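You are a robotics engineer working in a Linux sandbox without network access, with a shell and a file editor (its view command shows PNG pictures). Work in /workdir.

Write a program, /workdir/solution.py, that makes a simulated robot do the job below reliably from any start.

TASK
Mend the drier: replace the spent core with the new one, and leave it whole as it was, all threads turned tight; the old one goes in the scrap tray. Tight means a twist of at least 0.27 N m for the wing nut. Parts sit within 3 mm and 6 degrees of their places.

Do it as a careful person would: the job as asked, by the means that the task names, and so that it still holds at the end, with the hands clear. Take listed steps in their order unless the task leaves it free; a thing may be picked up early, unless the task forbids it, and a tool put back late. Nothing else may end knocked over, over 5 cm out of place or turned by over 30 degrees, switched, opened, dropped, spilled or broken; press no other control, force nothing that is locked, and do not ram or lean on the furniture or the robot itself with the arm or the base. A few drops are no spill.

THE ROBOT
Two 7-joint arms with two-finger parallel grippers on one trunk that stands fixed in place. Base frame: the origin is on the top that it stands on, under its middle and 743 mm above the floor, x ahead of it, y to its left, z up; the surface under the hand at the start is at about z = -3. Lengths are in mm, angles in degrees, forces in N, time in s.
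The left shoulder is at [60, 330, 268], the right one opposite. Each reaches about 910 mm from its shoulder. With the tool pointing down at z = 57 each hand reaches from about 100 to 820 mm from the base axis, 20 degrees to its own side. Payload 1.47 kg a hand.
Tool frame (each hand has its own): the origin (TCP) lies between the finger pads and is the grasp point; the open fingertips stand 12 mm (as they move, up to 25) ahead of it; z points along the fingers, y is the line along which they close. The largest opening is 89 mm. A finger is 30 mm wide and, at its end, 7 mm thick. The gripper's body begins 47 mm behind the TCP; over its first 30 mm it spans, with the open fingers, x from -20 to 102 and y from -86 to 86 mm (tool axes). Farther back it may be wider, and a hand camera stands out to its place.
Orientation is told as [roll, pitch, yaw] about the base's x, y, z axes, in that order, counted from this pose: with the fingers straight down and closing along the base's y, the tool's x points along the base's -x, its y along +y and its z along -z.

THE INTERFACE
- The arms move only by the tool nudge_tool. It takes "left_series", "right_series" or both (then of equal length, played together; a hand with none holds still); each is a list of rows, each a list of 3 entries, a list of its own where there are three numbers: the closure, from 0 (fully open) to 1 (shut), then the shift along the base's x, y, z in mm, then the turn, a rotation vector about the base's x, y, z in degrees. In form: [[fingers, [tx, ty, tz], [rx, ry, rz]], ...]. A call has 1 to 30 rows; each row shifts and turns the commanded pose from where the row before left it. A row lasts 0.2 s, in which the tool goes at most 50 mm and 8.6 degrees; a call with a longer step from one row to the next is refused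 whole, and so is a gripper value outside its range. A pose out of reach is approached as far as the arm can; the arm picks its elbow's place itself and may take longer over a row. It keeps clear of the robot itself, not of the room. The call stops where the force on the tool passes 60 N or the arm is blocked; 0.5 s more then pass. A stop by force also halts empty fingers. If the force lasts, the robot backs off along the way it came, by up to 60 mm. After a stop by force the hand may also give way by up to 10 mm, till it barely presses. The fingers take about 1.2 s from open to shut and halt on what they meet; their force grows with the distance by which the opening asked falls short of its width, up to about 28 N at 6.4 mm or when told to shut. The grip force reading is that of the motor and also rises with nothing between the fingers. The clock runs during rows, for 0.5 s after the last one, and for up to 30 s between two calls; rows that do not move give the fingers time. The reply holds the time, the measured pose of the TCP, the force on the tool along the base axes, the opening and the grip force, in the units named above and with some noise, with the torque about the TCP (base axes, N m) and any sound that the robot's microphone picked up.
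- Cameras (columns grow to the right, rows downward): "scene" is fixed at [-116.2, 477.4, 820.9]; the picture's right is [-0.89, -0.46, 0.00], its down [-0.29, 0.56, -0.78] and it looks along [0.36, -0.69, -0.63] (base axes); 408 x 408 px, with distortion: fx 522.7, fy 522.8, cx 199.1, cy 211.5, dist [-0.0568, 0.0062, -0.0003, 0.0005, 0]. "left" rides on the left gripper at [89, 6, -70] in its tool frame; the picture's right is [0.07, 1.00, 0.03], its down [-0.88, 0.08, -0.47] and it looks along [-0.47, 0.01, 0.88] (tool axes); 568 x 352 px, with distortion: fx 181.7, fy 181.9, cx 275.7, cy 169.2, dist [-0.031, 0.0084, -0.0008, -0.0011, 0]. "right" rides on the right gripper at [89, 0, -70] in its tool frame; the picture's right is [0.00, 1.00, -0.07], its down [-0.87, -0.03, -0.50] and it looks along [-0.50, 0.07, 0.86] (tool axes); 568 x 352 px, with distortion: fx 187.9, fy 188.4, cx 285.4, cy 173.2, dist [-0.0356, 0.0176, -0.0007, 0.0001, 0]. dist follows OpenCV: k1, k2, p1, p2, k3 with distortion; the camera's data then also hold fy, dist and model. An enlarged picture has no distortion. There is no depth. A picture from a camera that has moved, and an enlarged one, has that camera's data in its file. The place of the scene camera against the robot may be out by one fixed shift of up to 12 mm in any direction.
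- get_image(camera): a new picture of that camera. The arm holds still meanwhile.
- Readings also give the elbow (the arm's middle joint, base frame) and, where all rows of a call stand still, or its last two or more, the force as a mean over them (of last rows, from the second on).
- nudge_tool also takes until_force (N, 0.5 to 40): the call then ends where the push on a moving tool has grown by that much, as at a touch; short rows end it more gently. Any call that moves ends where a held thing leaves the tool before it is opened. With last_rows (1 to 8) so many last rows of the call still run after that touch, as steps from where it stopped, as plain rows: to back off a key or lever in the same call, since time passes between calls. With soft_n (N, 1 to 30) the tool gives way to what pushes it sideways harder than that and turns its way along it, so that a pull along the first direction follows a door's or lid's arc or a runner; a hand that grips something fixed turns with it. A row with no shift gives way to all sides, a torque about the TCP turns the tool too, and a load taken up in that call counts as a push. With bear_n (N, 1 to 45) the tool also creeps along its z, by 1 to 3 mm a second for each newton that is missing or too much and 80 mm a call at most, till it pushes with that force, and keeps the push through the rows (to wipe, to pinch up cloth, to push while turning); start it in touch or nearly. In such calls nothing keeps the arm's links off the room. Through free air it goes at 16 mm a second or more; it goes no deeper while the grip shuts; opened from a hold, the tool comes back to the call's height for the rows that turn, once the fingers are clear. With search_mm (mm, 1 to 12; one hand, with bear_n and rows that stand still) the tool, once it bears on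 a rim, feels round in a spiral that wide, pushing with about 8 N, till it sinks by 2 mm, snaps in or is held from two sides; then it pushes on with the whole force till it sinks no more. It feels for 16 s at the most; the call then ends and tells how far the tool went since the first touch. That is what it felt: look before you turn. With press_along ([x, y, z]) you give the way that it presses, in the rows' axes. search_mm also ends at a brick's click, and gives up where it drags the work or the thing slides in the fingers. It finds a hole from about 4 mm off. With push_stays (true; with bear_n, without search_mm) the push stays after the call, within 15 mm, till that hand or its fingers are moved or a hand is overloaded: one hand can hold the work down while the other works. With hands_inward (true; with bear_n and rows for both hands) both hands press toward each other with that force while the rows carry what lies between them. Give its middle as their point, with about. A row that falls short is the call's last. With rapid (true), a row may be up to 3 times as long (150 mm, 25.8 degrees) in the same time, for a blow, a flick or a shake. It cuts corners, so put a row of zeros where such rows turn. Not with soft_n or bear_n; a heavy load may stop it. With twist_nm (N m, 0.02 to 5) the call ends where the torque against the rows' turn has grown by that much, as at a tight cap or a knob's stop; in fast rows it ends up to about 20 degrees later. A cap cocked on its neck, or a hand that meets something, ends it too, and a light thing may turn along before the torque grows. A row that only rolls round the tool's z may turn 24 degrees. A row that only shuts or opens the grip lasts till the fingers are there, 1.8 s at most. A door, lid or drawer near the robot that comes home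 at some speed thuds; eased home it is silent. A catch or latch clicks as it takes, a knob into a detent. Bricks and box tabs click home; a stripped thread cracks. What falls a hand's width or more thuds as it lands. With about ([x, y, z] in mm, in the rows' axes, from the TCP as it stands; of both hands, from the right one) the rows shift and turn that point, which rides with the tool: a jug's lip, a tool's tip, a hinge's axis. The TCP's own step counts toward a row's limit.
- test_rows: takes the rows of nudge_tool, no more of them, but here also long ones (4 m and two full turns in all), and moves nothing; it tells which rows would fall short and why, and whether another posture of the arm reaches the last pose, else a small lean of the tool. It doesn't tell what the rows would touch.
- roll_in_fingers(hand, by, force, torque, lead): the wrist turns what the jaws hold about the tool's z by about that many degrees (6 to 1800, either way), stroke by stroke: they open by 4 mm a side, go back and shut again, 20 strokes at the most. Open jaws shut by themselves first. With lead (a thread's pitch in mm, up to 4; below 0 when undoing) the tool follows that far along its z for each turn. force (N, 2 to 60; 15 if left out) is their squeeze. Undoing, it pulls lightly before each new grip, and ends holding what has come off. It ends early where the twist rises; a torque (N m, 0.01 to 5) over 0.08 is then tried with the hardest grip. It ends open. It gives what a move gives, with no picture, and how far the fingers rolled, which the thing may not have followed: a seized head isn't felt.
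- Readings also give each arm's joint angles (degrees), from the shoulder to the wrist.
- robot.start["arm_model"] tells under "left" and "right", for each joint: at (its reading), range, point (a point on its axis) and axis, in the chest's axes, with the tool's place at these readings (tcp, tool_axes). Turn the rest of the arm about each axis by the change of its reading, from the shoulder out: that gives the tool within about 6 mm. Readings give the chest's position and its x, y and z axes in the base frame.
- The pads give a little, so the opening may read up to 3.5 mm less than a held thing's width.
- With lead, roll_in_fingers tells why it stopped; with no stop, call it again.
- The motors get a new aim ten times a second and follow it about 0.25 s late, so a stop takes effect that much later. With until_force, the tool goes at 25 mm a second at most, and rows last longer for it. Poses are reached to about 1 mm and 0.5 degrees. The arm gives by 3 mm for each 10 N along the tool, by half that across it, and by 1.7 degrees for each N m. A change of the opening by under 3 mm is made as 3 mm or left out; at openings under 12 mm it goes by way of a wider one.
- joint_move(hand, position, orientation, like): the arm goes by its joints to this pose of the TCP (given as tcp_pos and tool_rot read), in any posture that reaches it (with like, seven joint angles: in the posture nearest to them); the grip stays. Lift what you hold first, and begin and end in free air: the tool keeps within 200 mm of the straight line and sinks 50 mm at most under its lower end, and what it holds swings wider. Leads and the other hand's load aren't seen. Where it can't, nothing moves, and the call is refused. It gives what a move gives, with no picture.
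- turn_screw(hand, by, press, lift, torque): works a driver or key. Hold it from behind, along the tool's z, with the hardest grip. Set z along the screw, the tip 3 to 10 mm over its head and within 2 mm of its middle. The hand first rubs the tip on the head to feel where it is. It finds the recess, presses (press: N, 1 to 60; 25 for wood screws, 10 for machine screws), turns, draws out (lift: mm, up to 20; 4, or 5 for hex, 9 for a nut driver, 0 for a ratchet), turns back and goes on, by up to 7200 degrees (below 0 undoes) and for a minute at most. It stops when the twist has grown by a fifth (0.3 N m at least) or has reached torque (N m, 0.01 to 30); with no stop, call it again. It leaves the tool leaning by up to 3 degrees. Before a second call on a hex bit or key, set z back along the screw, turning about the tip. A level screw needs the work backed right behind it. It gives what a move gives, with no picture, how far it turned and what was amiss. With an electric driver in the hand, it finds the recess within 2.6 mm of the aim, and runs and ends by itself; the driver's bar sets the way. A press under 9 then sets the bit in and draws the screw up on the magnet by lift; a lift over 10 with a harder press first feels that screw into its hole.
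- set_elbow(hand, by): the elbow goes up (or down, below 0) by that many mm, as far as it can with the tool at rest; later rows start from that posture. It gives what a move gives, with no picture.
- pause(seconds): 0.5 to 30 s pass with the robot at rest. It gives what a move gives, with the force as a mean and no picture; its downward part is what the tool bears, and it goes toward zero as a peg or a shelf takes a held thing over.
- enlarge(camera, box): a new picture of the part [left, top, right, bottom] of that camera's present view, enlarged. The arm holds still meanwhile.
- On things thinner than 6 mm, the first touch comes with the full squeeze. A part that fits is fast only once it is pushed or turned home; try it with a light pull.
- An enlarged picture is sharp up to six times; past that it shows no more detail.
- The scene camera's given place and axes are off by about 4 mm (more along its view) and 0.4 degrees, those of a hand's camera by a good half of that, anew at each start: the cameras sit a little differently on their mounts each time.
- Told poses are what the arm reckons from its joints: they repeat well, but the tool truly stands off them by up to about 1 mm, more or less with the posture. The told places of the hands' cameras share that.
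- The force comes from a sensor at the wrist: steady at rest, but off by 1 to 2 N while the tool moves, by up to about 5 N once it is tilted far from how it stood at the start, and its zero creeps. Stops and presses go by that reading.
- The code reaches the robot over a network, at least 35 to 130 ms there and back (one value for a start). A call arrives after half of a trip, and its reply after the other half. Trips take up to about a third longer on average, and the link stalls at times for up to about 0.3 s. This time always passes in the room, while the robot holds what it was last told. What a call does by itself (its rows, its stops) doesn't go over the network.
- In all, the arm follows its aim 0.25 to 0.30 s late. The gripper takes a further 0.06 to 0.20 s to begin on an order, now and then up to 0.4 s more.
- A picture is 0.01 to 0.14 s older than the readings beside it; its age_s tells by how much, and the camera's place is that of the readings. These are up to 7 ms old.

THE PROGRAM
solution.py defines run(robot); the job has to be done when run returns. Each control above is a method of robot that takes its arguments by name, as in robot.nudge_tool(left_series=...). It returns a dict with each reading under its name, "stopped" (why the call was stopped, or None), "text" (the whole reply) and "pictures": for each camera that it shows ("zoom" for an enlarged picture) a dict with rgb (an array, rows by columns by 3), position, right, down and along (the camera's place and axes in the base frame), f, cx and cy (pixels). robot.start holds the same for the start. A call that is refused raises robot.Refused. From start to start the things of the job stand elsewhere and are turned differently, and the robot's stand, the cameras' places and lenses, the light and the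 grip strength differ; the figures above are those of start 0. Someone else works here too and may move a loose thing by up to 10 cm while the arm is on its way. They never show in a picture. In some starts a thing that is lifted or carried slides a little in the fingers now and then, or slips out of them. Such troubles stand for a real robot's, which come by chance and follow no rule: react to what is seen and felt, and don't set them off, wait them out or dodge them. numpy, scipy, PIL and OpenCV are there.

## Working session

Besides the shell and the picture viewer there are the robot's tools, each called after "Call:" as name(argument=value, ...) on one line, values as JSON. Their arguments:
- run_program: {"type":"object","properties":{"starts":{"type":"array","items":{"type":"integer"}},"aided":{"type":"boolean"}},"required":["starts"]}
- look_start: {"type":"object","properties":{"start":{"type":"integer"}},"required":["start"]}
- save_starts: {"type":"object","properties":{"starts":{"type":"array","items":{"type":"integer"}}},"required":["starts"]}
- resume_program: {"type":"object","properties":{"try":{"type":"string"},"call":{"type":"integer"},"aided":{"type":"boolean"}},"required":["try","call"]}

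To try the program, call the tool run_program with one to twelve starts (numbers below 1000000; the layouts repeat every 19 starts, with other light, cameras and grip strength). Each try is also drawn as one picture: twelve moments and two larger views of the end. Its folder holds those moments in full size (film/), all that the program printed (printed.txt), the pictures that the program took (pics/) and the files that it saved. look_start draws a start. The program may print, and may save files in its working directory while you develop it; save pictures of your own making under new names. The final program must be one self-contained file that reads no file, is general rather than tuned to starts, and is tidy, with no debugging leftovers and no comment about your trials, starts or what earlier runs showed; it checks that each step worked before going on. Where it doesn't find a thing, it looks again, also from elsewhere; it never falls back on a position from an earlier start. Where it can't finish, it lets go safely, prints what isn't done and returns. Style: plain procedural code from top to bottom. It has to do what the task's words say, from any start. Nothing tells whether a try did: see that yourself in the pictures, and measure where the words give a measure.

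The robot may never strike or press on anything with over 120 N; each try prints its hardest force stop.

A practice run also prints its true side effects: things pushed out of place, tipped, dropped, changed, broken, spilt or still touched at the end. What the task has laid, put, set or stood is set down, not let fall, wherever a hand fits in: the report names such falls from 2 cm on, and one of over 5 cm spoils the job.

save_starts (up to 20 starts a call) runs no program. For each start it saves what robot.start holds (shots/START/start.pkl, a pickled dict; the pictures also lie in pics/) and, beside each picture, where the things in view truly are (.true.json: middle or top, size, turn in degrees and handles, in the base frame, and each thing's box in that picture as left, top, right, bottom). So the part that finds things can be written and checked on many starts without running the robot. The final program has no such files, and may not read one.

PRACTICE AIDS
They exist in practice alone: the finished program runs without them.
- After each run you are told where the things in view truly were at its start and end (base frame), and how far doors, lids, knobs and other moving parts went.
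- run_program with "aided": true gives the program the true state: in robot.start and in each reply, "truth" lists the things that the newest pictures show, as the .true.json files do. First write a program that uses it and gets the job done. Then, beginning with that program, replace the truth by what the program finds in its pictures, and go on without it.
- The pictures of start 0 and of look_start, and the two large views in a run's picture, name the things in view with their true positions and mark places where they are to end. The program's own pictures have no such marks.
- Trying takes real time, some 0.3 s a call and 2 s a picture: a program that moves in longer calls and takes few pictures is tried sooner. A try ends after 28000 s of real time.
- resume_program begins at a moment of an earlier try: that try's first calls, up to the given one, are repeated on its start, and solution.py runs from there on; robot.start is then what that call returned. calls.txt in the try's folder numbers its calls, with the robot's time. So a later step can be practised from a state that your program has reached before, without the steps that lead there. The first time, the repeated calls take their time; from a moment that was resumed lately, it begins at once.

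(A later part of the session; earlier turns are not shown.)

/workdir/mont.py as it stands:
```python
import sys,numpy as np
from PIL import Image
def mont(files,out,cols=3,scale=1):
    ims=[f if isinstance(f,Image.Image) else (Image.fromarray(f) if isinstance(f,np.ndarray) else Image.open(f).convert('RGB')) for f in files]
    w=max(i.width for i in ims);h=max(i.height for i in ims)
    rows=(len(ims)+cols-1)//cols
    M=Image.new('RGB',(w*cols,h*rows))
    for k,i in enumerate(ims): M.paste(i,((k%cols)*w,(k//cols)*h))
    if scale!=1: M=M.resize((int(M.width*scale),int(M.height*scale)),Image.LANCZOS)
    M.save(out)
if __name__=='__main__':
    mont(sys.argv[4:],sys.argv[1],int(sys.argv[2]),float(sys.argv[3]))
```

View /tmp/m.png

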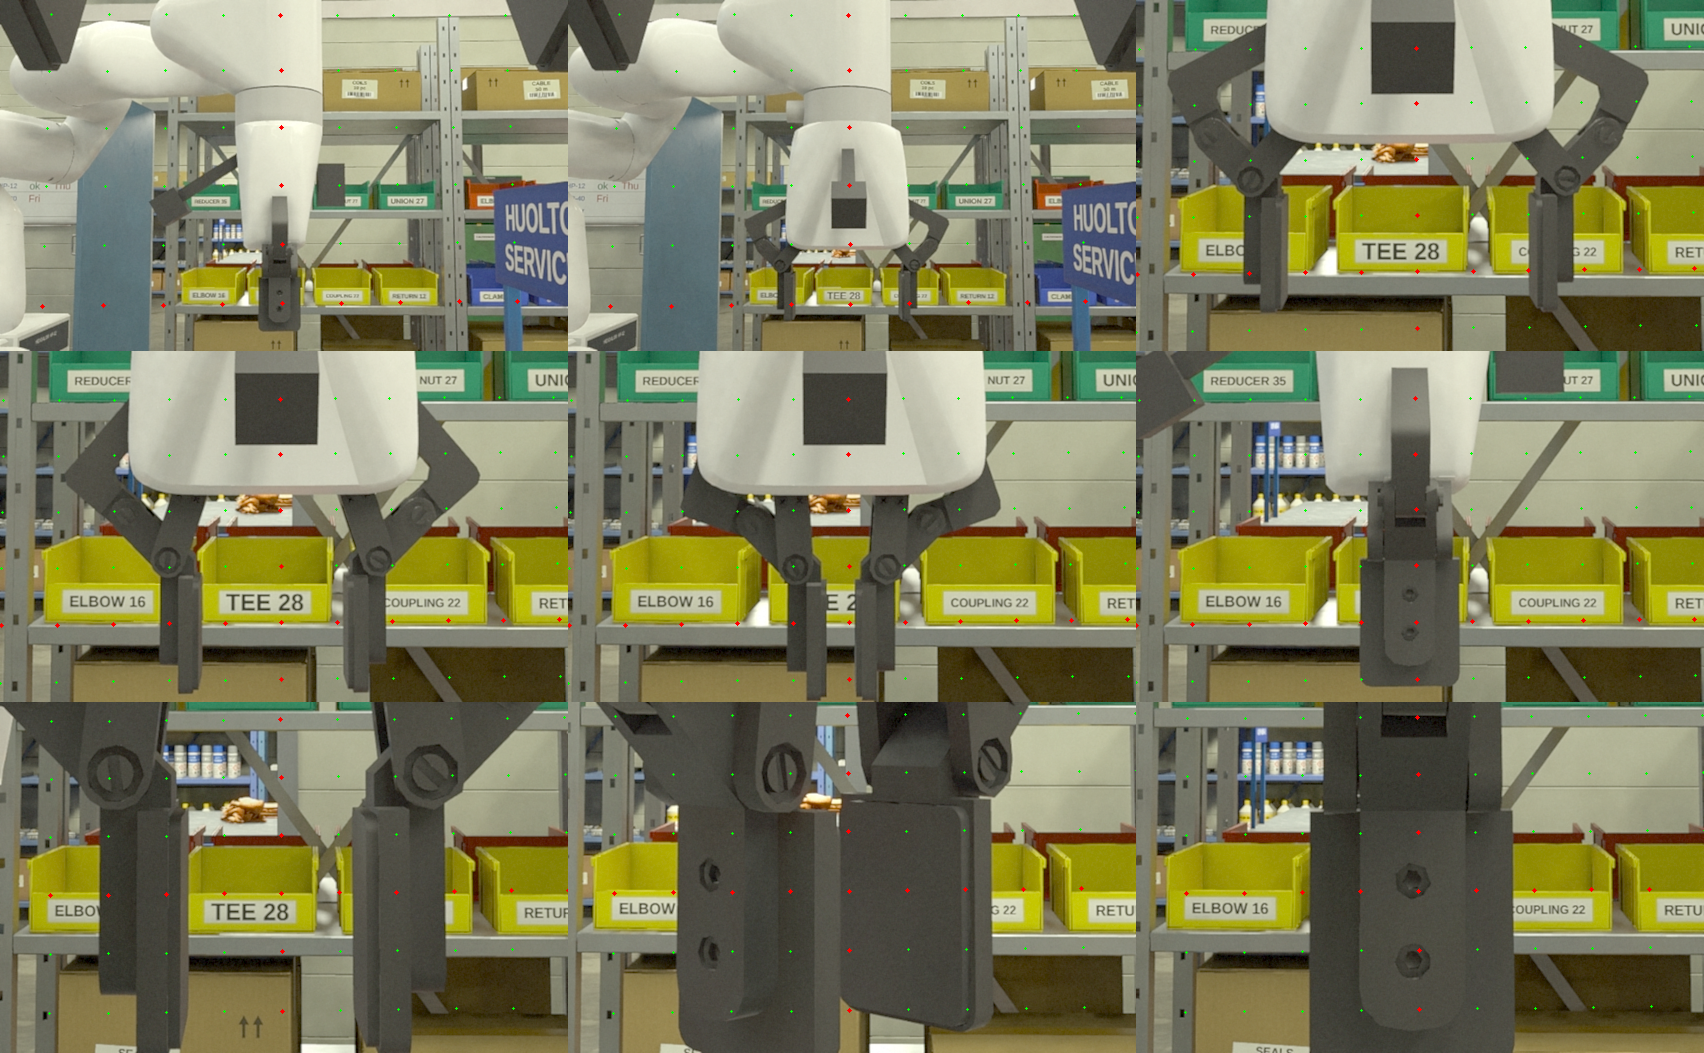

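```bash
mkdir -p /workdir/src; cd /workdir; cat > dev/fitlib.py <<'E'
import numpy as np, cv2, pickle, sys, json
from scipy.spatial import ConvexHull
from scipy.spatial.transform import Rotation as Ro
sys.path.insert(0,'/workdir')
from mont import mont
R0=np.diag([-1.,1,-1])
def frame(p=(0,0,0),r=(0,0,0)):
    T=np.eye(4);T[:3,:3]=Ro.from_rotvec(r,degrees=True).as_matrix();T[:3,3]=p;return T
inv=np.linalg.inv
def ap(T,P): return P@T[:3,:3].T+T[:3,3]
def circle(r,z=0,x=0,y=0,n=32,ph=0):
    a=np.arange(n)*2*np.pi/n+ph;return np.c_[x+r*np.cos(a),y+r*np.sin(a),np.full(n,float(z))]
def lathe(prof,x=0,y=0,n=32,ph=0): return np.vstack([circle(r,z,x,y,n,ph) for r,z in prof])
def box(x,y,z): return np.array([[a,b,c] for a in x for b in y for c in z],float)
def slab(hx,hy,r,z0,z1,n=20):
    return np.vstack([lathe([(r,z0),(r,z1)],a*(hx-r),b*(hy-r),n) for a in(-1,1) for b in(-1,1)])
class Shape:
    """fn(params)-> solids, hidden solids, lines[(pts, normal(s))]"""
    def __init__(s,fn,P,sp):
        s.fn=fn;so,hid,lines=fn(P);s.V=s.verts(P);E=[];o=0;s.planes=[]
        for k,v in enumerate(so):
            h=ConvexHull(v);n=h.equations[:,:3];s.planes.append(np.unique(h.equations.round(5),axis=0))
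            for i,nb in enumerate(h.neighbors):
                for m,j in enumerate(nb):
                    if j>i and n[i]@n[j]<0.9999:
                        a,b=np.delete(h.simplices[i],m);E.append((a+o,b+o,n[i],n[j],n[i]@n[j]<0.92,k))
            o+=len(v)
        for v in hid: s.planes.append(np.unique(ConvexHull(v).equations.round(5),axis=0))
        for v,n in lines:
            n=np.broadcast_to(n,v.shape)
            for i in range(len(v)-1): E.append((o+i,o+i+1,n[i],n[i],True,-1))
            o+=len(v)
        L=[]
        for a,b,n1,n2,c,k in E:
            l=np.linalg.norm(s.V[a]-s.V[b]);m=max(1,int(round(l/sp)))
            for t in (np.arange(m)+.5)/m: L.append((a,b,t,*n1,*n2,c,k,min(1,l/m/sp)))
        L=np.array(L);p=s.V[L[:,0].astype(int)]*(1-L[:,2:3])+s.V[L[:,1].astype(int)]*L[:,2:3];keep=np.ones(len(L),bool)
        for k,pl in enumerate(s.planes): keep&=(L[:,10]==k)|(L[:,10]<0)|((p@pl[:,:3].T+pl[:,3]).max(1)>0.1)
        L=L[keep];s.a=L[:,0].astype(int);s.b=L[:,1].astype(int);s.t=L[:,2:3];s.n1=L[:,3:6];s.n2=L[:,6:9];s.c=L[:,9]>0;s.own=L[:,10];s.w=L[:,11]
    def verts(s,P):
        so,hid,lines=s.fn(P);return np.vstack(so+[v for v,n in lines])
    def pts(s,V,i): return V[s.a[i]]*(1-s.t[i])+V[s.b[i]]*s.t[i]
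def blocked(p,eye,planes):
    out=np.zeros(len(p),bool);d=eye-p;d/=np.linalg.norm(d,axis=1)[:,None]
    for pl in planes:
        a=p@pl[:,:3].T+pl[:,3]+0.05;b=d@pl[:,:3].T;t=-a/np.where(abs(b)<1e-9,1e-9,b)
        lo=np.where(b<0,t,0.6).max(1);hi=np.where(b>=0,t,np.linalg.norm(eye-p,axis=1)[:,None]).min(1);out|=hi>lo
    return out
def proj(c,P):
    x=P[:,0]/P[:,2];y=P[:,1]/P[:,2]
    if 'dist' in c:
        k1,k2,p1,p2,k3=c['dist'];r2=x*x+y*y;g=1+k1*r2+k2*r2*r2
        x,y=x*g+2*p1*x*y+p2*(r2+2*x*x),y*g+p1*(r2+2*y*y)+2*p2*x*y
    return np.c_[c['cx']+c['f']*x,c['cy']+c.get('fy',c['f'])*y]+OFF[0]
OFF=[0.0]
def load(f):
    v=pickle.load(open(f,'rb'));C=np.eye(4);C[:3,:3]=Ro.from_matrix(np.c_[v['right'],v['down'],v['along']]).as_matrix();C[:3,3]=v['position'];v['C']=C
    st=v['state'];T=np.eye(4);T[:3,:3]=Ro.from_euler('xyz',st['left_tool_rot'],degrees=True).as_matrix()@R0;T[:3,3]=st['left_tcp_pos'];v['T']=T;v['w']=st['left_gripper_width']
    v['im']=cv2.GaussianBlur(v['rgb'].astype(np.float32),(0,0),0.8);v['name']=f;return v
def visible(v,bodies):
    out=[]
    for sh,M in bodies:
        i=np.arange(len(sh.a));p=sh.pts(sh.V,i);eye=inv(M)[:3,3];d=eye-p
        f1=(d*sh.n1).sum(1)>0;f2=(d*sh.n2).sum(1)>0;i=i[(f1!=f2)|(sh.c&f1&f2)]
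        q=ap(M,p[i]);u=proj(v,q);H,W=v['im'].shape[:2];k=(q[:,2]>10)&(u[:,0]>3)&(u[:,0]<W-4)&(u[:,1]>3)&(u[:,1]<H-4);i=i[k];q=q[k]
        for s2,M2 in bodies:
            if len(i): I=inv(M2);k=~blocked(ap(I,q),I[:3,3],s2.planes);i=i[k];q=q[k]
        out.append(i)
    return out
def match(v,u,n,reach):
    o=np.arange(-reach-1,reach+1.1,0.5,dtype=np.float32);t=np.c_[-n[:,1],n[:,0]];pr=0
    for k in(-3,-1.5,0,1.5,3):
        g=(u[:,None]+t[:,None]*k+n[:,None]*o[None,:,None]).astype(np.float32)
        pr=pr+cv2.remap(v['im'],g[...,0],g[...,1],cv2.INTER_LINEAR,borderMode=cv2.BORDER_REPLICATE)/5
    g=np.linalg.norm(pr[:,2:]-pr[:,:-2],axis=2);o=o[2:-2];m=g[:,1:-1];pk=(m>=g[:,2:])&(m>g[:,:-2])
    sc=pk*m/(m+10)*np.exp(-(o/reach)**2*1.0);j=sc.argmax(1);r=np.arange(len(u))
    a,b,c=g[r,j],g[r,j+1],g[r,j+2];d=o[j]+0.5*np.clip(0.5*(a-c)/np.minimum(a-2*b+c,-1e-6),-.5,.5)
    return u+n*d[:,None],pk[r,j]*b*b/(b*b+36)
def solve(views,scene,P,free,reaches=(12,8,5,3,2,2),sig=None,verbose=True):
    """scene(P,view)-> [(key,fn,spacing,pose in camera)]"""
    for reach in reaches:
        cache={};obs=[]
        for v in views:
            B=scene(P,v)
            for k,fn,sp,M in B:
                if k not in cache: cache[k]=Shape(fn,P,sp)
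            vis=visible(v,[(cache[k],M) for k,fn,sp,M in B]);o=[];v['draw']=[]
            for (k,fn,sp,M),i in zip(B,vis):
                sh=cache[k]
                if len(i)==0: o.append(None);continue
                p=sh.pts(sh.V,i);t=sh.V[sh.b[i]]-sh.V[sh.a[i]];t/=np.linalg.norm(t,axis=1)[:,None];u=proj(v,ap(M,p));d=proj(v,ap(M,p+0.05*t))-u;d/=np.linalg.norm(d,axis=1)[:,None]+1e-9
                n=np.c_[-d[:,1],d[:,0]];m,w=match(v,u,n,reach);o.append((i,n,m,w*sh.w[i]));v['draw'].append((u,m,w))
            obs.append(o)
        if not free: return P
        def res(P):
            V={};R=[]
            for v,o in zip(views,obs):
                for (k,fn,sp,M),x in zip(scene(P,v),o):
                    if x is None: continue
                    if k not in V: V[k]=cache[k].verts(P)
                    R.append(((proj(v,ap(M,cache[k].pts(V[k],x[0])))-x[2])*x[1]).sum(1))
            return np.concatenate(R)
        w0=np.concatenate([x[3] for o in obs for x in o if x is not None]);r=res(P)
        J=np.array([(res({**P,k:P[k]+1e-3})-r)/1e-3 for k in free]).T;dx=np.zeros(len(free))
        for _ in range(6):
            e=r+J@dx;w=w0/(1+(e/(reach/4))**2)**2;H=J.T@(J*w[:,None])+np.eye(len(free))*2;dx=-np.linalg.solve(H,J.T@(w*r))
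        for k,d in zip(free,dx): P[k]+=d
        if verbose: print('reach',reach,'n',len(r),'med',np.median(abs(e[w0>.3])).round(3),'inl',((abs(e)<1)&(w0>.2)).mean().round(2),'step',abs(dx).max().round(2),flush=True)
    return P
def draw(v,z=1):
    im=cv2.resize((255*(v['rgb']/255.)**0.7).astype(np.uint8),None,fx=z,fy=z,interpolation=cv2.INTER_CUBIC)
    for u,m,w in v['draw']:
        for a,b,c in zip(u,m,w):
            ok=c>.2 and np.linalg.norm(a-b)<1.2;x,y=np.round((a+.5)*z-.5).astype(int);im[y:y+2,x:x+2]=(0,255,255) if ok else (255,0,255)
    return im
E
cat > dev/shapes.py <<'E'
from fitlib import *
import os
def loop(c): return np.vstack([c,c[:1]])
UP=np.array([0,0,1.])
D=dict(n_r=8.4,n_sh=11,n_rt=6.7,n_h=13,n_b=3.9,n_t=2.4,n_z0=2,n_x1=15,n_z1=6,n_x2=21,n_z2=17,n_x3=20,n_z3=24,n_x4=16,n_z4=26,n_z5=13,
 s_r=33.5,s_f0=112,s_f1=118.5,s_d=36.5,s_e=62.4,s_er=13,s_y0=26,s_y1=10.5,s_hx=13.6,s_h1=140,s_hx2=12,s_h2=142,s_nr=6,s_n1=146,s_nr2=5.2,s_n2=147,s_ho=4.5,s_l0=45,s_l1=80,s_la=45,
 f_in=-1,f_px=15,f_pz=12,f_pr=2.5,f_y1=1.3,f_y2=6,f_x=16,f_z=12.5,f_r=3,f_rx=8,f_ry=12,f_rz=3,f_top=-26,
 c_r=26.4,c_rt=25,c_ch=1.5,c_h=86,c_b=11,
 p_r=26,p_z0=9,p_z1=13,p_ro=14,p_ri=11.4,p_top=33,p_pitch=4.5,
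 b_px=95,b_py=60,b_pr=12,b_pz=-38,b_x=82,b_y=45,b_r=25,b_z0=-10,b_z1=0,b_ro=42,b_ri=37,b_rz=6,b_sr=9.5,b_s1=16,b_sr2=7.5,b_s2=19,b_rod=3.6,b_r1=129.5,b_rod2=2.7,b_r2=132,b_e=62.4,b_cr=12.5,b_c0=102,b_c1=118,b_cz=-22,b_pipe=10,b_tab=-43)
if os.path.exists('/workdir/dev/dims.json'): D.update(json.load(open('/workdir/dev/dims.json')))
def savedims(P): json.dump({k:round(P[k],3) for k in D},open('/workdir/dev/dims.json','w'))
def nut(P):
    g=lambda k:P['n_'+k]
    w=[(6,g('z0')),(g('x1'),g('z1')),(g('x2'),g('z2')),(g('x3'),g('z3')),(g('x4'),g('z4')),(6,g('z5'))]
    return [lathe([(g('r'),0),(g('r'),g('sh')),(g('rt'),g('h'))],n=24)]+[np.array([(a*x,b*g('t'),z) for x,z in w for b in(-1,1)]) for a in(-1,1)],[],[(loop(circle(g('b'),g('h'),n=24)),UP)]
def shell(P):
    g=lambda k:P['s_'+k];f=(g('f0'),g('f1'))
    so=[lathe([(g('r'),0),(g('r'),f[0])],n=48),lathe([(g('d'),z) for z in f],n=48),lathe([(g('hx'),f[1]),(g('hx'),g('h1')),(g('hx2'),g('h2'))],n=6,ph=np.pi/6),lathe([(g('nr'),g('h2')),(g('nr'),g('n1')),(g('nr2'),g('n2'))],n=24)]
    li=[]
    for a in(-1,1):
        so+=[lathe([(g('er'),z) for z in f],x=a*g('e')),np.vstack([box([a*24],[-g('y0'),g('y0')],f),box([a*62],[-g('y1'),g('y1')],f)])]
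        li.append((loop(circle(g('ho'),f[1],x=a*g('e'),n=24)),UP))
        t=np.radians(np.linspace(-g('la'),g('la'),13));n=np.c_[np.sin(t),a*np.cos(t),0*t];r=n*(g('r')+.3)
        li.append((loop(np.vstack([r+UP*g('l0'),r[::-1]+UP*g('l1')])),loop(np.vstack([n,n[::-1]]))))
    return so,[],li
def finger(P):
    g=lambda k:P['f_'+k]
    def rr(hx,z,r,y0,y1,top):
        h=(z-top)/2;v=slab(hx,h,r,y0,y1);return np.c_[v[:,0],v[:,2],v[:,1]+top+h]
    return [rr(g('px'),g('pz'),g('pr'),g('in'),g('y1'),g('top')),rr(g('x'),g('z'),g('r'),g('y1'),g('y2'),-30),rr(g('rx'),g('rz'),g('rx')-.5,g('y2'),g('ry'),-40)],[box([-17,17],[-1,18],[-60,-24]),np.vstack([box([-10,10],[12],[-60,-25]),box([-10,10],[45],[-75,-45])])],[]
def core(P):
    g=lambda k:P['c_'+k]
    return [lathe([(g('rt'),0),(g('r'),g('ch')),(g('r'),g('h')-g('ch')),(g('rt'),g('h'))],n=40)],[],[(loop(circle(g('b'),g('h'))),UP)]
def plate(P):
    g=lambda k:P['p_'+k];a=np.linspace(0,2*np.pi,33)
    hl=lambda r:np.c_[r*np.cos(a),-r*np.sin(a),g('top')-g('pitch')*a/2/np.pi]
    return [lathe([(g('r'),g('z0')),(g('r'),g('z1'))],n=48)],[lathe([(14,g('z1')),(14,26)])],[(hl(g('ro')),UP),(hl(g('ri')),UP)]
def base(P):
    g=lambda k:P['b_'+k]
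    so=[slab(g('px'),g('py'),g('pr'),g('tab'),g('pz')),slab(g('x'),g('y'),g('r'),g('z0'),g('z1')),lathe([(g('ro'),g('z1')),(g('ro'),g('rz'))],n=48),lathe([(g('sr'),0),(g('sr'),g('s1')),(g('sr2'),g('s2'))])]
    for a in(-1,1):
        so.append(lathe([(g('rod'),0),(g('rod'),g('r1')),(g('rod2'),g('r2'))],x=a*g('e'),n=20))
        for r,x0,x1 in((g('cr'),g('c0'),g('c1')),(g('pipe'),30,g('c0'))):
            v=lathe([(r,a*x0),(r,a*x1)],n=24);so.append(np.c_[v[:,2],v[:,0],v[:,1]+g('cz')])
    return so,[lathe([(36,-38),(36,-10)])],[(loop(circle(g('ri'),g('rz'),n=48)),UP)]
def ahead(w): return np.sqrt(55**2-(35.465-(89-w)/2)**2)-42.04
def fingers(M,w): return [('f',finger,1.5,M@frame(r=(0,0,a))@frame((0,w/2,ahead(w)))) for a in(0,180)]
def Sc(s): return np.diag([s,s,s,1])
def meanT(L):
    T=np.eye(4);T[:3,:3]=Ro.from_matrix([t[:3,:3] for t in L]).mean().as_matrix();T[:3,3]=np.mean([t[:3,3] for t in L],0);return T
def g6(P,k): return frame([P[k+c] for c in 'xyz'],[P.get(k+c,0) for c in 'ab']+[0])@frame(r=(0,0,P[k+'c']))
def add6(P,k,v,fr='xyzc'):
    for c,x in zip('xyzabc',v): P[k+c]=float(x)
    return [k+c for c in fr]
E
cat > dev/f1.py <<'E'
from shapes import *
P=dict(D);free=[]
V=[load('/workdir/runs/003_start0/%s.pkl'%n) for n in 'z0 z90 z180 z270 nz0 nz1 nz2 nz3 v0'.split()]
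free+=add6(P,'cam',[0]*6,'xyabc');free+=add6(P,'sh',[255.3,-22.7,40,0,0,-87]);free+=add6(P,'na',[252,39.7,161.4,0,0,-100]);free+=add6(P,'nb',[258.7,-85,159.7,0,0,-148])
def scene(P,v):
    I=inv(v['C']@g6(P,'cam'))
    return [('s',shell,2,I@g6(P,'sh')),('n',nut,1,I@g6(P,'na')),('n',nut,1,I@g6(P,'nb'))]
solve(V[:4],scene,P,free,(10,8,6,4))
dims=[k for k in D if k[:2] in('n_','s_') and k not in('s_n2',)]
solve(V[:4],scene,P,free+dims,(8,6,4,4))
solve(V[:8],scene,P,free+dims,(12,12,8,8,6,4,3,3))
print({k:round(float(x),2) for k,x in P.items() if k in free+dims});savedims(P)
def scene2(P,v): return scene(P,v)+[('b',base,3,inv(v['C']@g6(P,'cam'))@g6(P,'sh'))]+fingers(inv(v['C']@g6(P,'cam'))@v['T'],v['w'])
solve(V,scene2,P,[],(3,))
mont([draw(v) for v in V],'/tmp/m.png',3)
E
cd dev; time python3 f1.py
```

```text
reach 10 n 4372 med 1.37 inl 0.39 step 2.8
reach 8 n 4364 med 1.22 inl 0.42 step 0.56
reach 6 n 4363 med 1.147 inl 0.44 step 0.27
reach 4 n 4373 med 1.038 inl 0.46 step 0.28
reach 8 n 4382 med 0.527 inl 0.67 step 2.64
reach 6 n 4315 med 0.378 inl 0.79 step 1.95
reach 4 n 4034 med 0.326 inl 0.84 step 0.89
reach 4 n 4022 med 0.325 inl 0.85 step 0.85
reach 12 n 5305 med 0.581 inl 0.64 step 1.78
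reach 12 n 5318 med 0.451 inl 0.73 step 1.41
reach 8 n 5316 med 0.403 inl 0.78 step 1.38
reach 8 n 5295 med 0.392 inl 0.79 step 1.55
reach 6 n 5305 med 0.377 inl 0.81 step 0.88
reach 4 n 5304 med 0.356 inl 0.83 step 0.45
reach 3 n 5264 med 0.338 inl 0.83 step 0.13
reach 3 n 5263 med 0.333 inl 0.83 step 0.18
{'n_r': 8.2, 'n_sh': 3.95, 'n_rt': 7.79, 'n_h': 13.4, 'n_b': 4.45, 'n_t': 2.73, 'n_z0': 2.37, 'n_x1': 13.0, 'n_z1': 3.68, 'n_x2': 21.06, 'n_z2': 12.29, 'n_x3': 21.07, 'n_z3': 23.07, 'n_x4': 16.18, 'n_z4': 26.37, 'n_z5': 14.95, 's_r': 35.78, 's_f0': 108.13, 's_f1': 114.4, 's_d': 36.51, 's_e': 62.48, 's_er': 13.88, 's_y0': 24.38, 's_y1': 11.25, 's_hx': 13.68, 's_h1': 140.51, 's_hx2': 12.59, 's_h2': 140.43, 's_nr': 5.92, 's_n1': 145.45, 's_nr2': 6.51, 's_ho': 4.5, 's_l0': 43.17, 's_l1': 76.19, 's_la': 43.12, 'camx': -0.06, 'camy': 0.07, 'cama': 0.31, 'camb': 0.04, 'camc': -0.13, 'shx': 255.82, 'shy': -22.87, 'shz': 44.05, 'shc': -86.77, 'nax': 252.26, 'nay': 39.4, 'naz': 160.83, 'nac': -99.79, 'nbx': 259.31, 'nby': -85.36, 'nbz': 159.17, 'nbc': -147.74}
real	0m6.708s
user	0m8.975s
sys	0m0.204s
```

View /tmp/m.png

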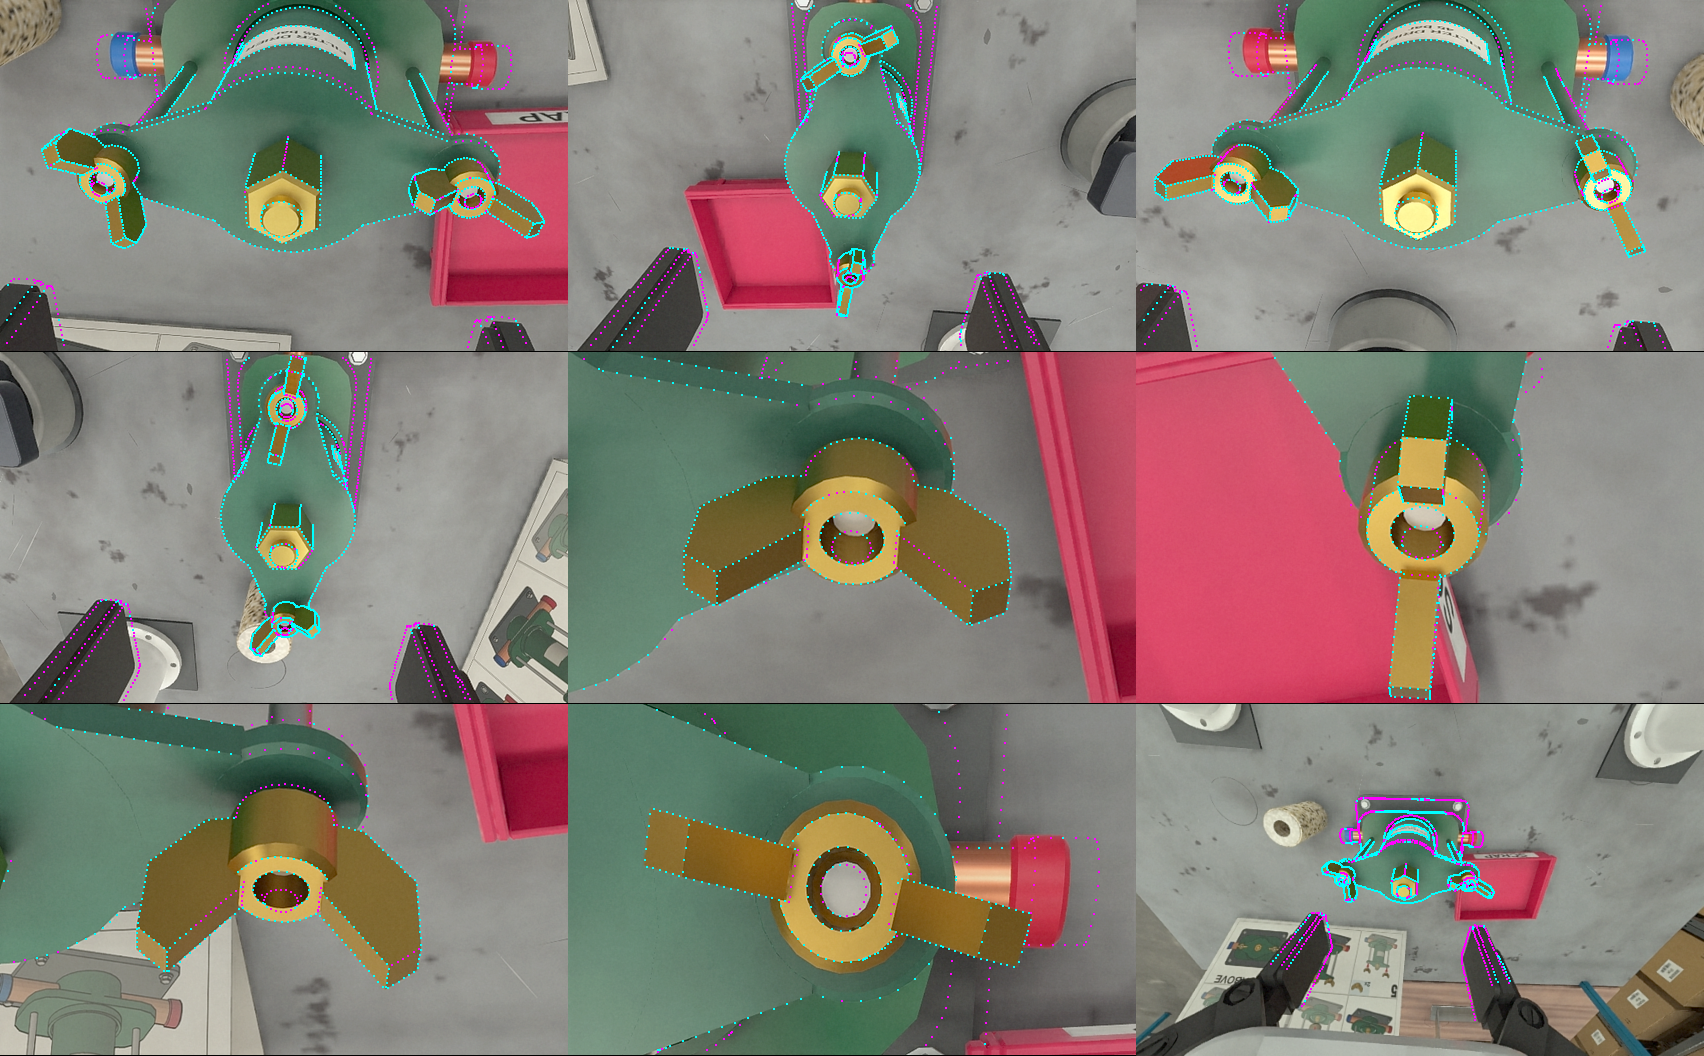

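```bash
cd /workdir/dev; python3 - <<'E'
s=open('shapes.py').read()
s=s.replace("D=dict(n_r=8.4,","D=dict(n_rb=8.3,n_r=8.4,").replace("lathe([(g('r'),0),(g('r'),g('sh'))","lathe([(g('rb'),0),(g('r'),g('sh'))").replace("(6,g('z0'))","(6.6,g('z0'))").replace("(6,g('z5'))","(6.6,g('z5'))")
open('shapes.py','w').write(s)
import json
d=json.load(open('dims.json'))
d.update(n_r=9.1,n_sh=10.7,n_rt=7.6,n_z5=15.3,s_f0=112.2,s_f1=118.4,s_h1=141.5,s_h2=143.5,s_hx2=12.6,s_n1=147.5,s_n2=148.5,s_nr=6.6,s_nr2=5.8,s_l0=47,s_l1=80,b_c0=97,b_c1=110,b_px=90,b_py=62,b_x=80,f_in=0.5,f_y1=2.5,f_y2=7,f_ry=13,f_pz=11,f_z=11.5)
json.dump(d,open('dims.json','w'))
E
cat > f2.py <<'E'
from shapes import *
P=dict(D);V=[];R='/workdir/runs/'
allfree=[]
def scene(P,v):
    k=v['k'];I=inv(v['C']@g6(P,k+'cam'));s=Sc(P[k+'s']/100);o=[]
    for key,fn,sp,n in v['B']: o.append((key,fn,sp,I@g6(P,n)@s))
    return o+(fingers(inv(MT[k]@g6(P,k+'cam')),v['w']) if FING else [])
MT={}
for k,d,names in [('A','003_start0','z0 z90 z180 z270 v0 v90 v180 v270 nz0 nz1 nz2 nz3')]+[(k,'010_start%d'%s,'z0 z1 z2 z3 v0 v1 v2 v3 f0 f1 f2 f3') for k,s in zip('BCDE',(10,1004,11,3))]:
    W=[load(R+d+'/%s.pkl'%n) for n in names.split()];T={}
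    for v in W:
        for t in v['truth']:
            if 'centre' in t: T[(t['name'],t['centre'][1])]=t
    sh=[t for n,t in T.items() if n[0]=='drier shell'][0];nu=[t for n,t in sorted(T.items()) if n[0]=='wing nut']
    free=add6(P,k+'cam',[0]*6,'xyabc')+add6(P,k+'sh',[*sh['centre'][:2],sh['foot_top_z'][0],0,0,sh['yaw']],'xyc' if k=='A' else 'xyzc')
    for j,n in enumerate(nu): free+=add6(P,k+'n%d'%j,[*n['centre'][:2],n['foot_top_z'][0],0,0,n['yaw']])
    P[k+'s']=sh['size'][0]/1.51
    if k!='A': free.append(k+'s')
    for v in W: v['k']=k;v['B']=[('s',shell,2,k+'sh'),('n',nut,1,k+'n0'),('n',nut,1,k+'n1')]
    MT[k]=meanT([inv(v['T'])@v['C'] for v in W]);FING=0
    solve(W[:4],scene,P,free,(14,10,8,6,4,3),verbose=False)
    for v in W: v['B'].append(('b',base,3,k+'sh'))
    V+=W;allfree+=free+([k+'camz'] if k!='A' else [])
    print(k,sh['centre'],sh['foot_top_z'],sh['size'],[n['foot_top_z'] for n in nu])
FING=1
dims=[k for k in D if k[:2] in('n_','s_','f_') and k not in('f_top','f_pr','f_r')]+'b_px b_py b_pr b_pz b_x b_y b_r b_z0 b_z1 b_cr b_c0 b_c1 b_cz b_pipe b_rod b_e'.split()
solve(V,scene,P,allfree+[k for k in dims if k[0]=='f'],(14,10,8,6),verbose=False)
solve(V,scene,P,allfree+dims,(6,5,4,4,3,3,3,2,2))
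print({k:round(float(x),2) for k,x in P.items() if k in allfree+dims});savedims(P);pickle.dump((P,MT),open('P2.pkl','wb'))
mont([draw(V[i]) for i in (0,8,10,20,23,25,34,37,47)],'/tmp/m.png',3)
E
time python3 f2.py
```

```text
A [255.0, -23.0, 113.0] [40.0, 187.0] [151.0, 73.0, 147.0] [[160.0, 186.0], [161.0, 187.0]]
B [152.0, -111.0, 110.0] [39.0, 180.0] [145.0, 70.0, 141.0] [[155.0, 180.0], [153.0, 178.0]]
C [275.0, -93.0, 108.0] [35.0, 180.0] [148.0, 72.0, 145.0] [[153.0, 178.0], [155.0, 180.0]]
D [245.0, -95.0, 95.0] [30.0, 160.0] [133.0, 65.0, 130.0] [[136.0, 159.0], [135.0, 158.0]]
E [347.0, -80.0, 110.0] [39.0, 180.0] [145.0, 70.0, 141.0] [[153.0, 178.0], [155.0, 179.0]]
reach 6 n 80936 med 0.401 inl 0.76 step 3.64
reach 5 n 79202 med 0.364 inl 0.8 step 2.49
reach 4 n 77471 med 0.349 inl 0.81 step 1.18
reach 4 n 77123 med 0.345 inl 0.82 step 1.59
reach 3 n 77193 med 0.332 inl 0.82 step 1.78
reach 3 n 76861 med 0.331 inl 0.83 step 1.21
reach 3 n 76804 med 0.331 inl 0.83 step 0.96
reach 2 n 76760 med 0.317 inl 0.83 step 0.81
reach 2 n 76434 med 0.317 inl 0.83 step 0.5
{'n_rb': 8.97, 'n_r': 9.12, 'n_sh': 1.58, 'n_rt': 7.74, 'n_h': 11.79, 'n_b': 4.3, 'n_t': 2.71, 'n_z0': 0.57, 'n_x1': 13.2, 'n_z1': 2.48, 'n_x2': 20.92, 'n_z2': 10.81, 'n_x3': 20.99, 'n_z3': 21.39, 'n_x4': 16.12, 'n_z4': 24.74, 'n_z5': 14.02, 's_r': 35.5, 's_f0': 113.52, 's_f1': 119.47, 's_d': 36.36, 's_e': 62.32, 's_er': 13.74, 's_y0': 24.29, 's_y1': 11.18, 's_hx': 13.62, 's_h1': 145.72, 's_hx2': 13.11, 's_h2': 144.07, 's_nr': 6.46, 's_n1': 152.13, 's_nr2': 6.26, 's_n2': 150.88, 's_ho': 4.76, 's_l0': 48.08, 's_l1': 81.38, 's_la': 43.49, 'f_in': -0.01, 'f_px': 14.59, 'f_pz': 10.57, 'f_y1': 1.95, 'f_y2': 6.89, 'f_x': 15.91, 'f_z': 11.32, 'f_rx': 7.77, 'f_ry': 13.88, 'f_rz': 4.9, 'b_px': 92.37, 'b_py': 65.31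, 'b_pr': 13.68, 'b_pz': -39.63, 'b_x': 77.73, 'b_y': 43.26, 'b_r': 28.84, 'b_z0': -2.87, 'b_z1': -0.6, 'b_rod': 3.91, 'b_e': 62.28, 'b_cr': 12.66, 'b_c0': 96.78, 'b_c1': 111.44, 'b_cz': -22.71, 'b_pipe': 11.6, 'Acamx': -0.32, 'Acamy': 0.51, 'Acama': 0.27, 'Acamb': 0.1, 'Acamc': -0.1, 'Ashx': 255.83, 'Ashy': -22.89, 'Ashc': -86.74, 'An0x': 259.03, 'An0y': -85.2, 'An0z': 161.45, 'An0c': -147.74, 'An1x': 252.26, 'An1y': 39.34, 'An1z': 163.21, 'An1c': -99.78, 'Bcamx': -0.86, 'Bcamy': 0.35, 'Bcamz': 0.01, 'Bcama': 0.13, 'Bcamb': 0.0, 'Bcamc': 0.06, 'Bshx': 151.48, 'Bshy': -111.2, 'Bshz': 38.49, 'Bshc': -97.12, 'Bn0x': 144.0, 'Bn0y': -170.73, 'Bn0z': 156.59, 'Bn0c': 112.85, 'Bn1x': 158.89, 'Bn1y': -51.84, 'Bn1z': 154.65, 'Bn1c': -97.12, 'Bs': 96.17, 'Ccamx': 0.73, 'Ccamy': 2.22, 'Ccamz': -3.02, 'Ccama': 0.04, 'Ccamb': 0.12, 'Ccamc': -0.1, 'Cshx': 274.71, 'Cshy': -92.77, 'Cshz': 35.88, 'Cshc': -91.31, 'Cn0x': 273.22, 'Cn0y': -153.96, 'Cn0z': 154.44, 'Cn0c': -91.35, 'Cn1x': 276.18, 'Cn1y': -31.47, 'Cn1z': 156.87, 'Cn1c': -133.37, 'Cs': 98.27, 'Dcamx': -1.1, 'Dcamy': -0.68, 'Dcamz': -3.88, 'Dcama': 0.08, 'Dcamb': 0.06, 'Dcamc': 0.27, 'Dshx': 245.35, 'Dshy': -94.93, 'Dshz': 29.02, 'Dshc': -93.36, 'Dn0x': 242.11, 'Dn0y': -149.91, 'Dn0z': 137.18, 'Dn0c': -27.26, 'Dn1x': 248.58, 'Dn1y': -39.93, 'Dn1z': 135.68, 'Dn1c': -93.36, 'Ds': 88.44, 'Ecamx': -1.01, 'Ecamy': -1.18, 'Ecamz': 1.41, 'Ecama': -0.02, 'Ecamb': 0.14, 'Ecamc': -0.08, 'Eshx': 347.66, 'Eshy': -79.55, 'Eshz': 39.73, 'Eshc': -83.3, 'En0x': 354.6, 'En0y': -138.86, 'En0z': 155.15, 'En0c': -83.24, 'En1x': 340.72, 'En1y': -20.33, 'En1z': 156.59, 'En1c': -65.34, 'Es': 95.74}
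real	1m47.745s
user	1m57.388s
sys	0m2.963s
```

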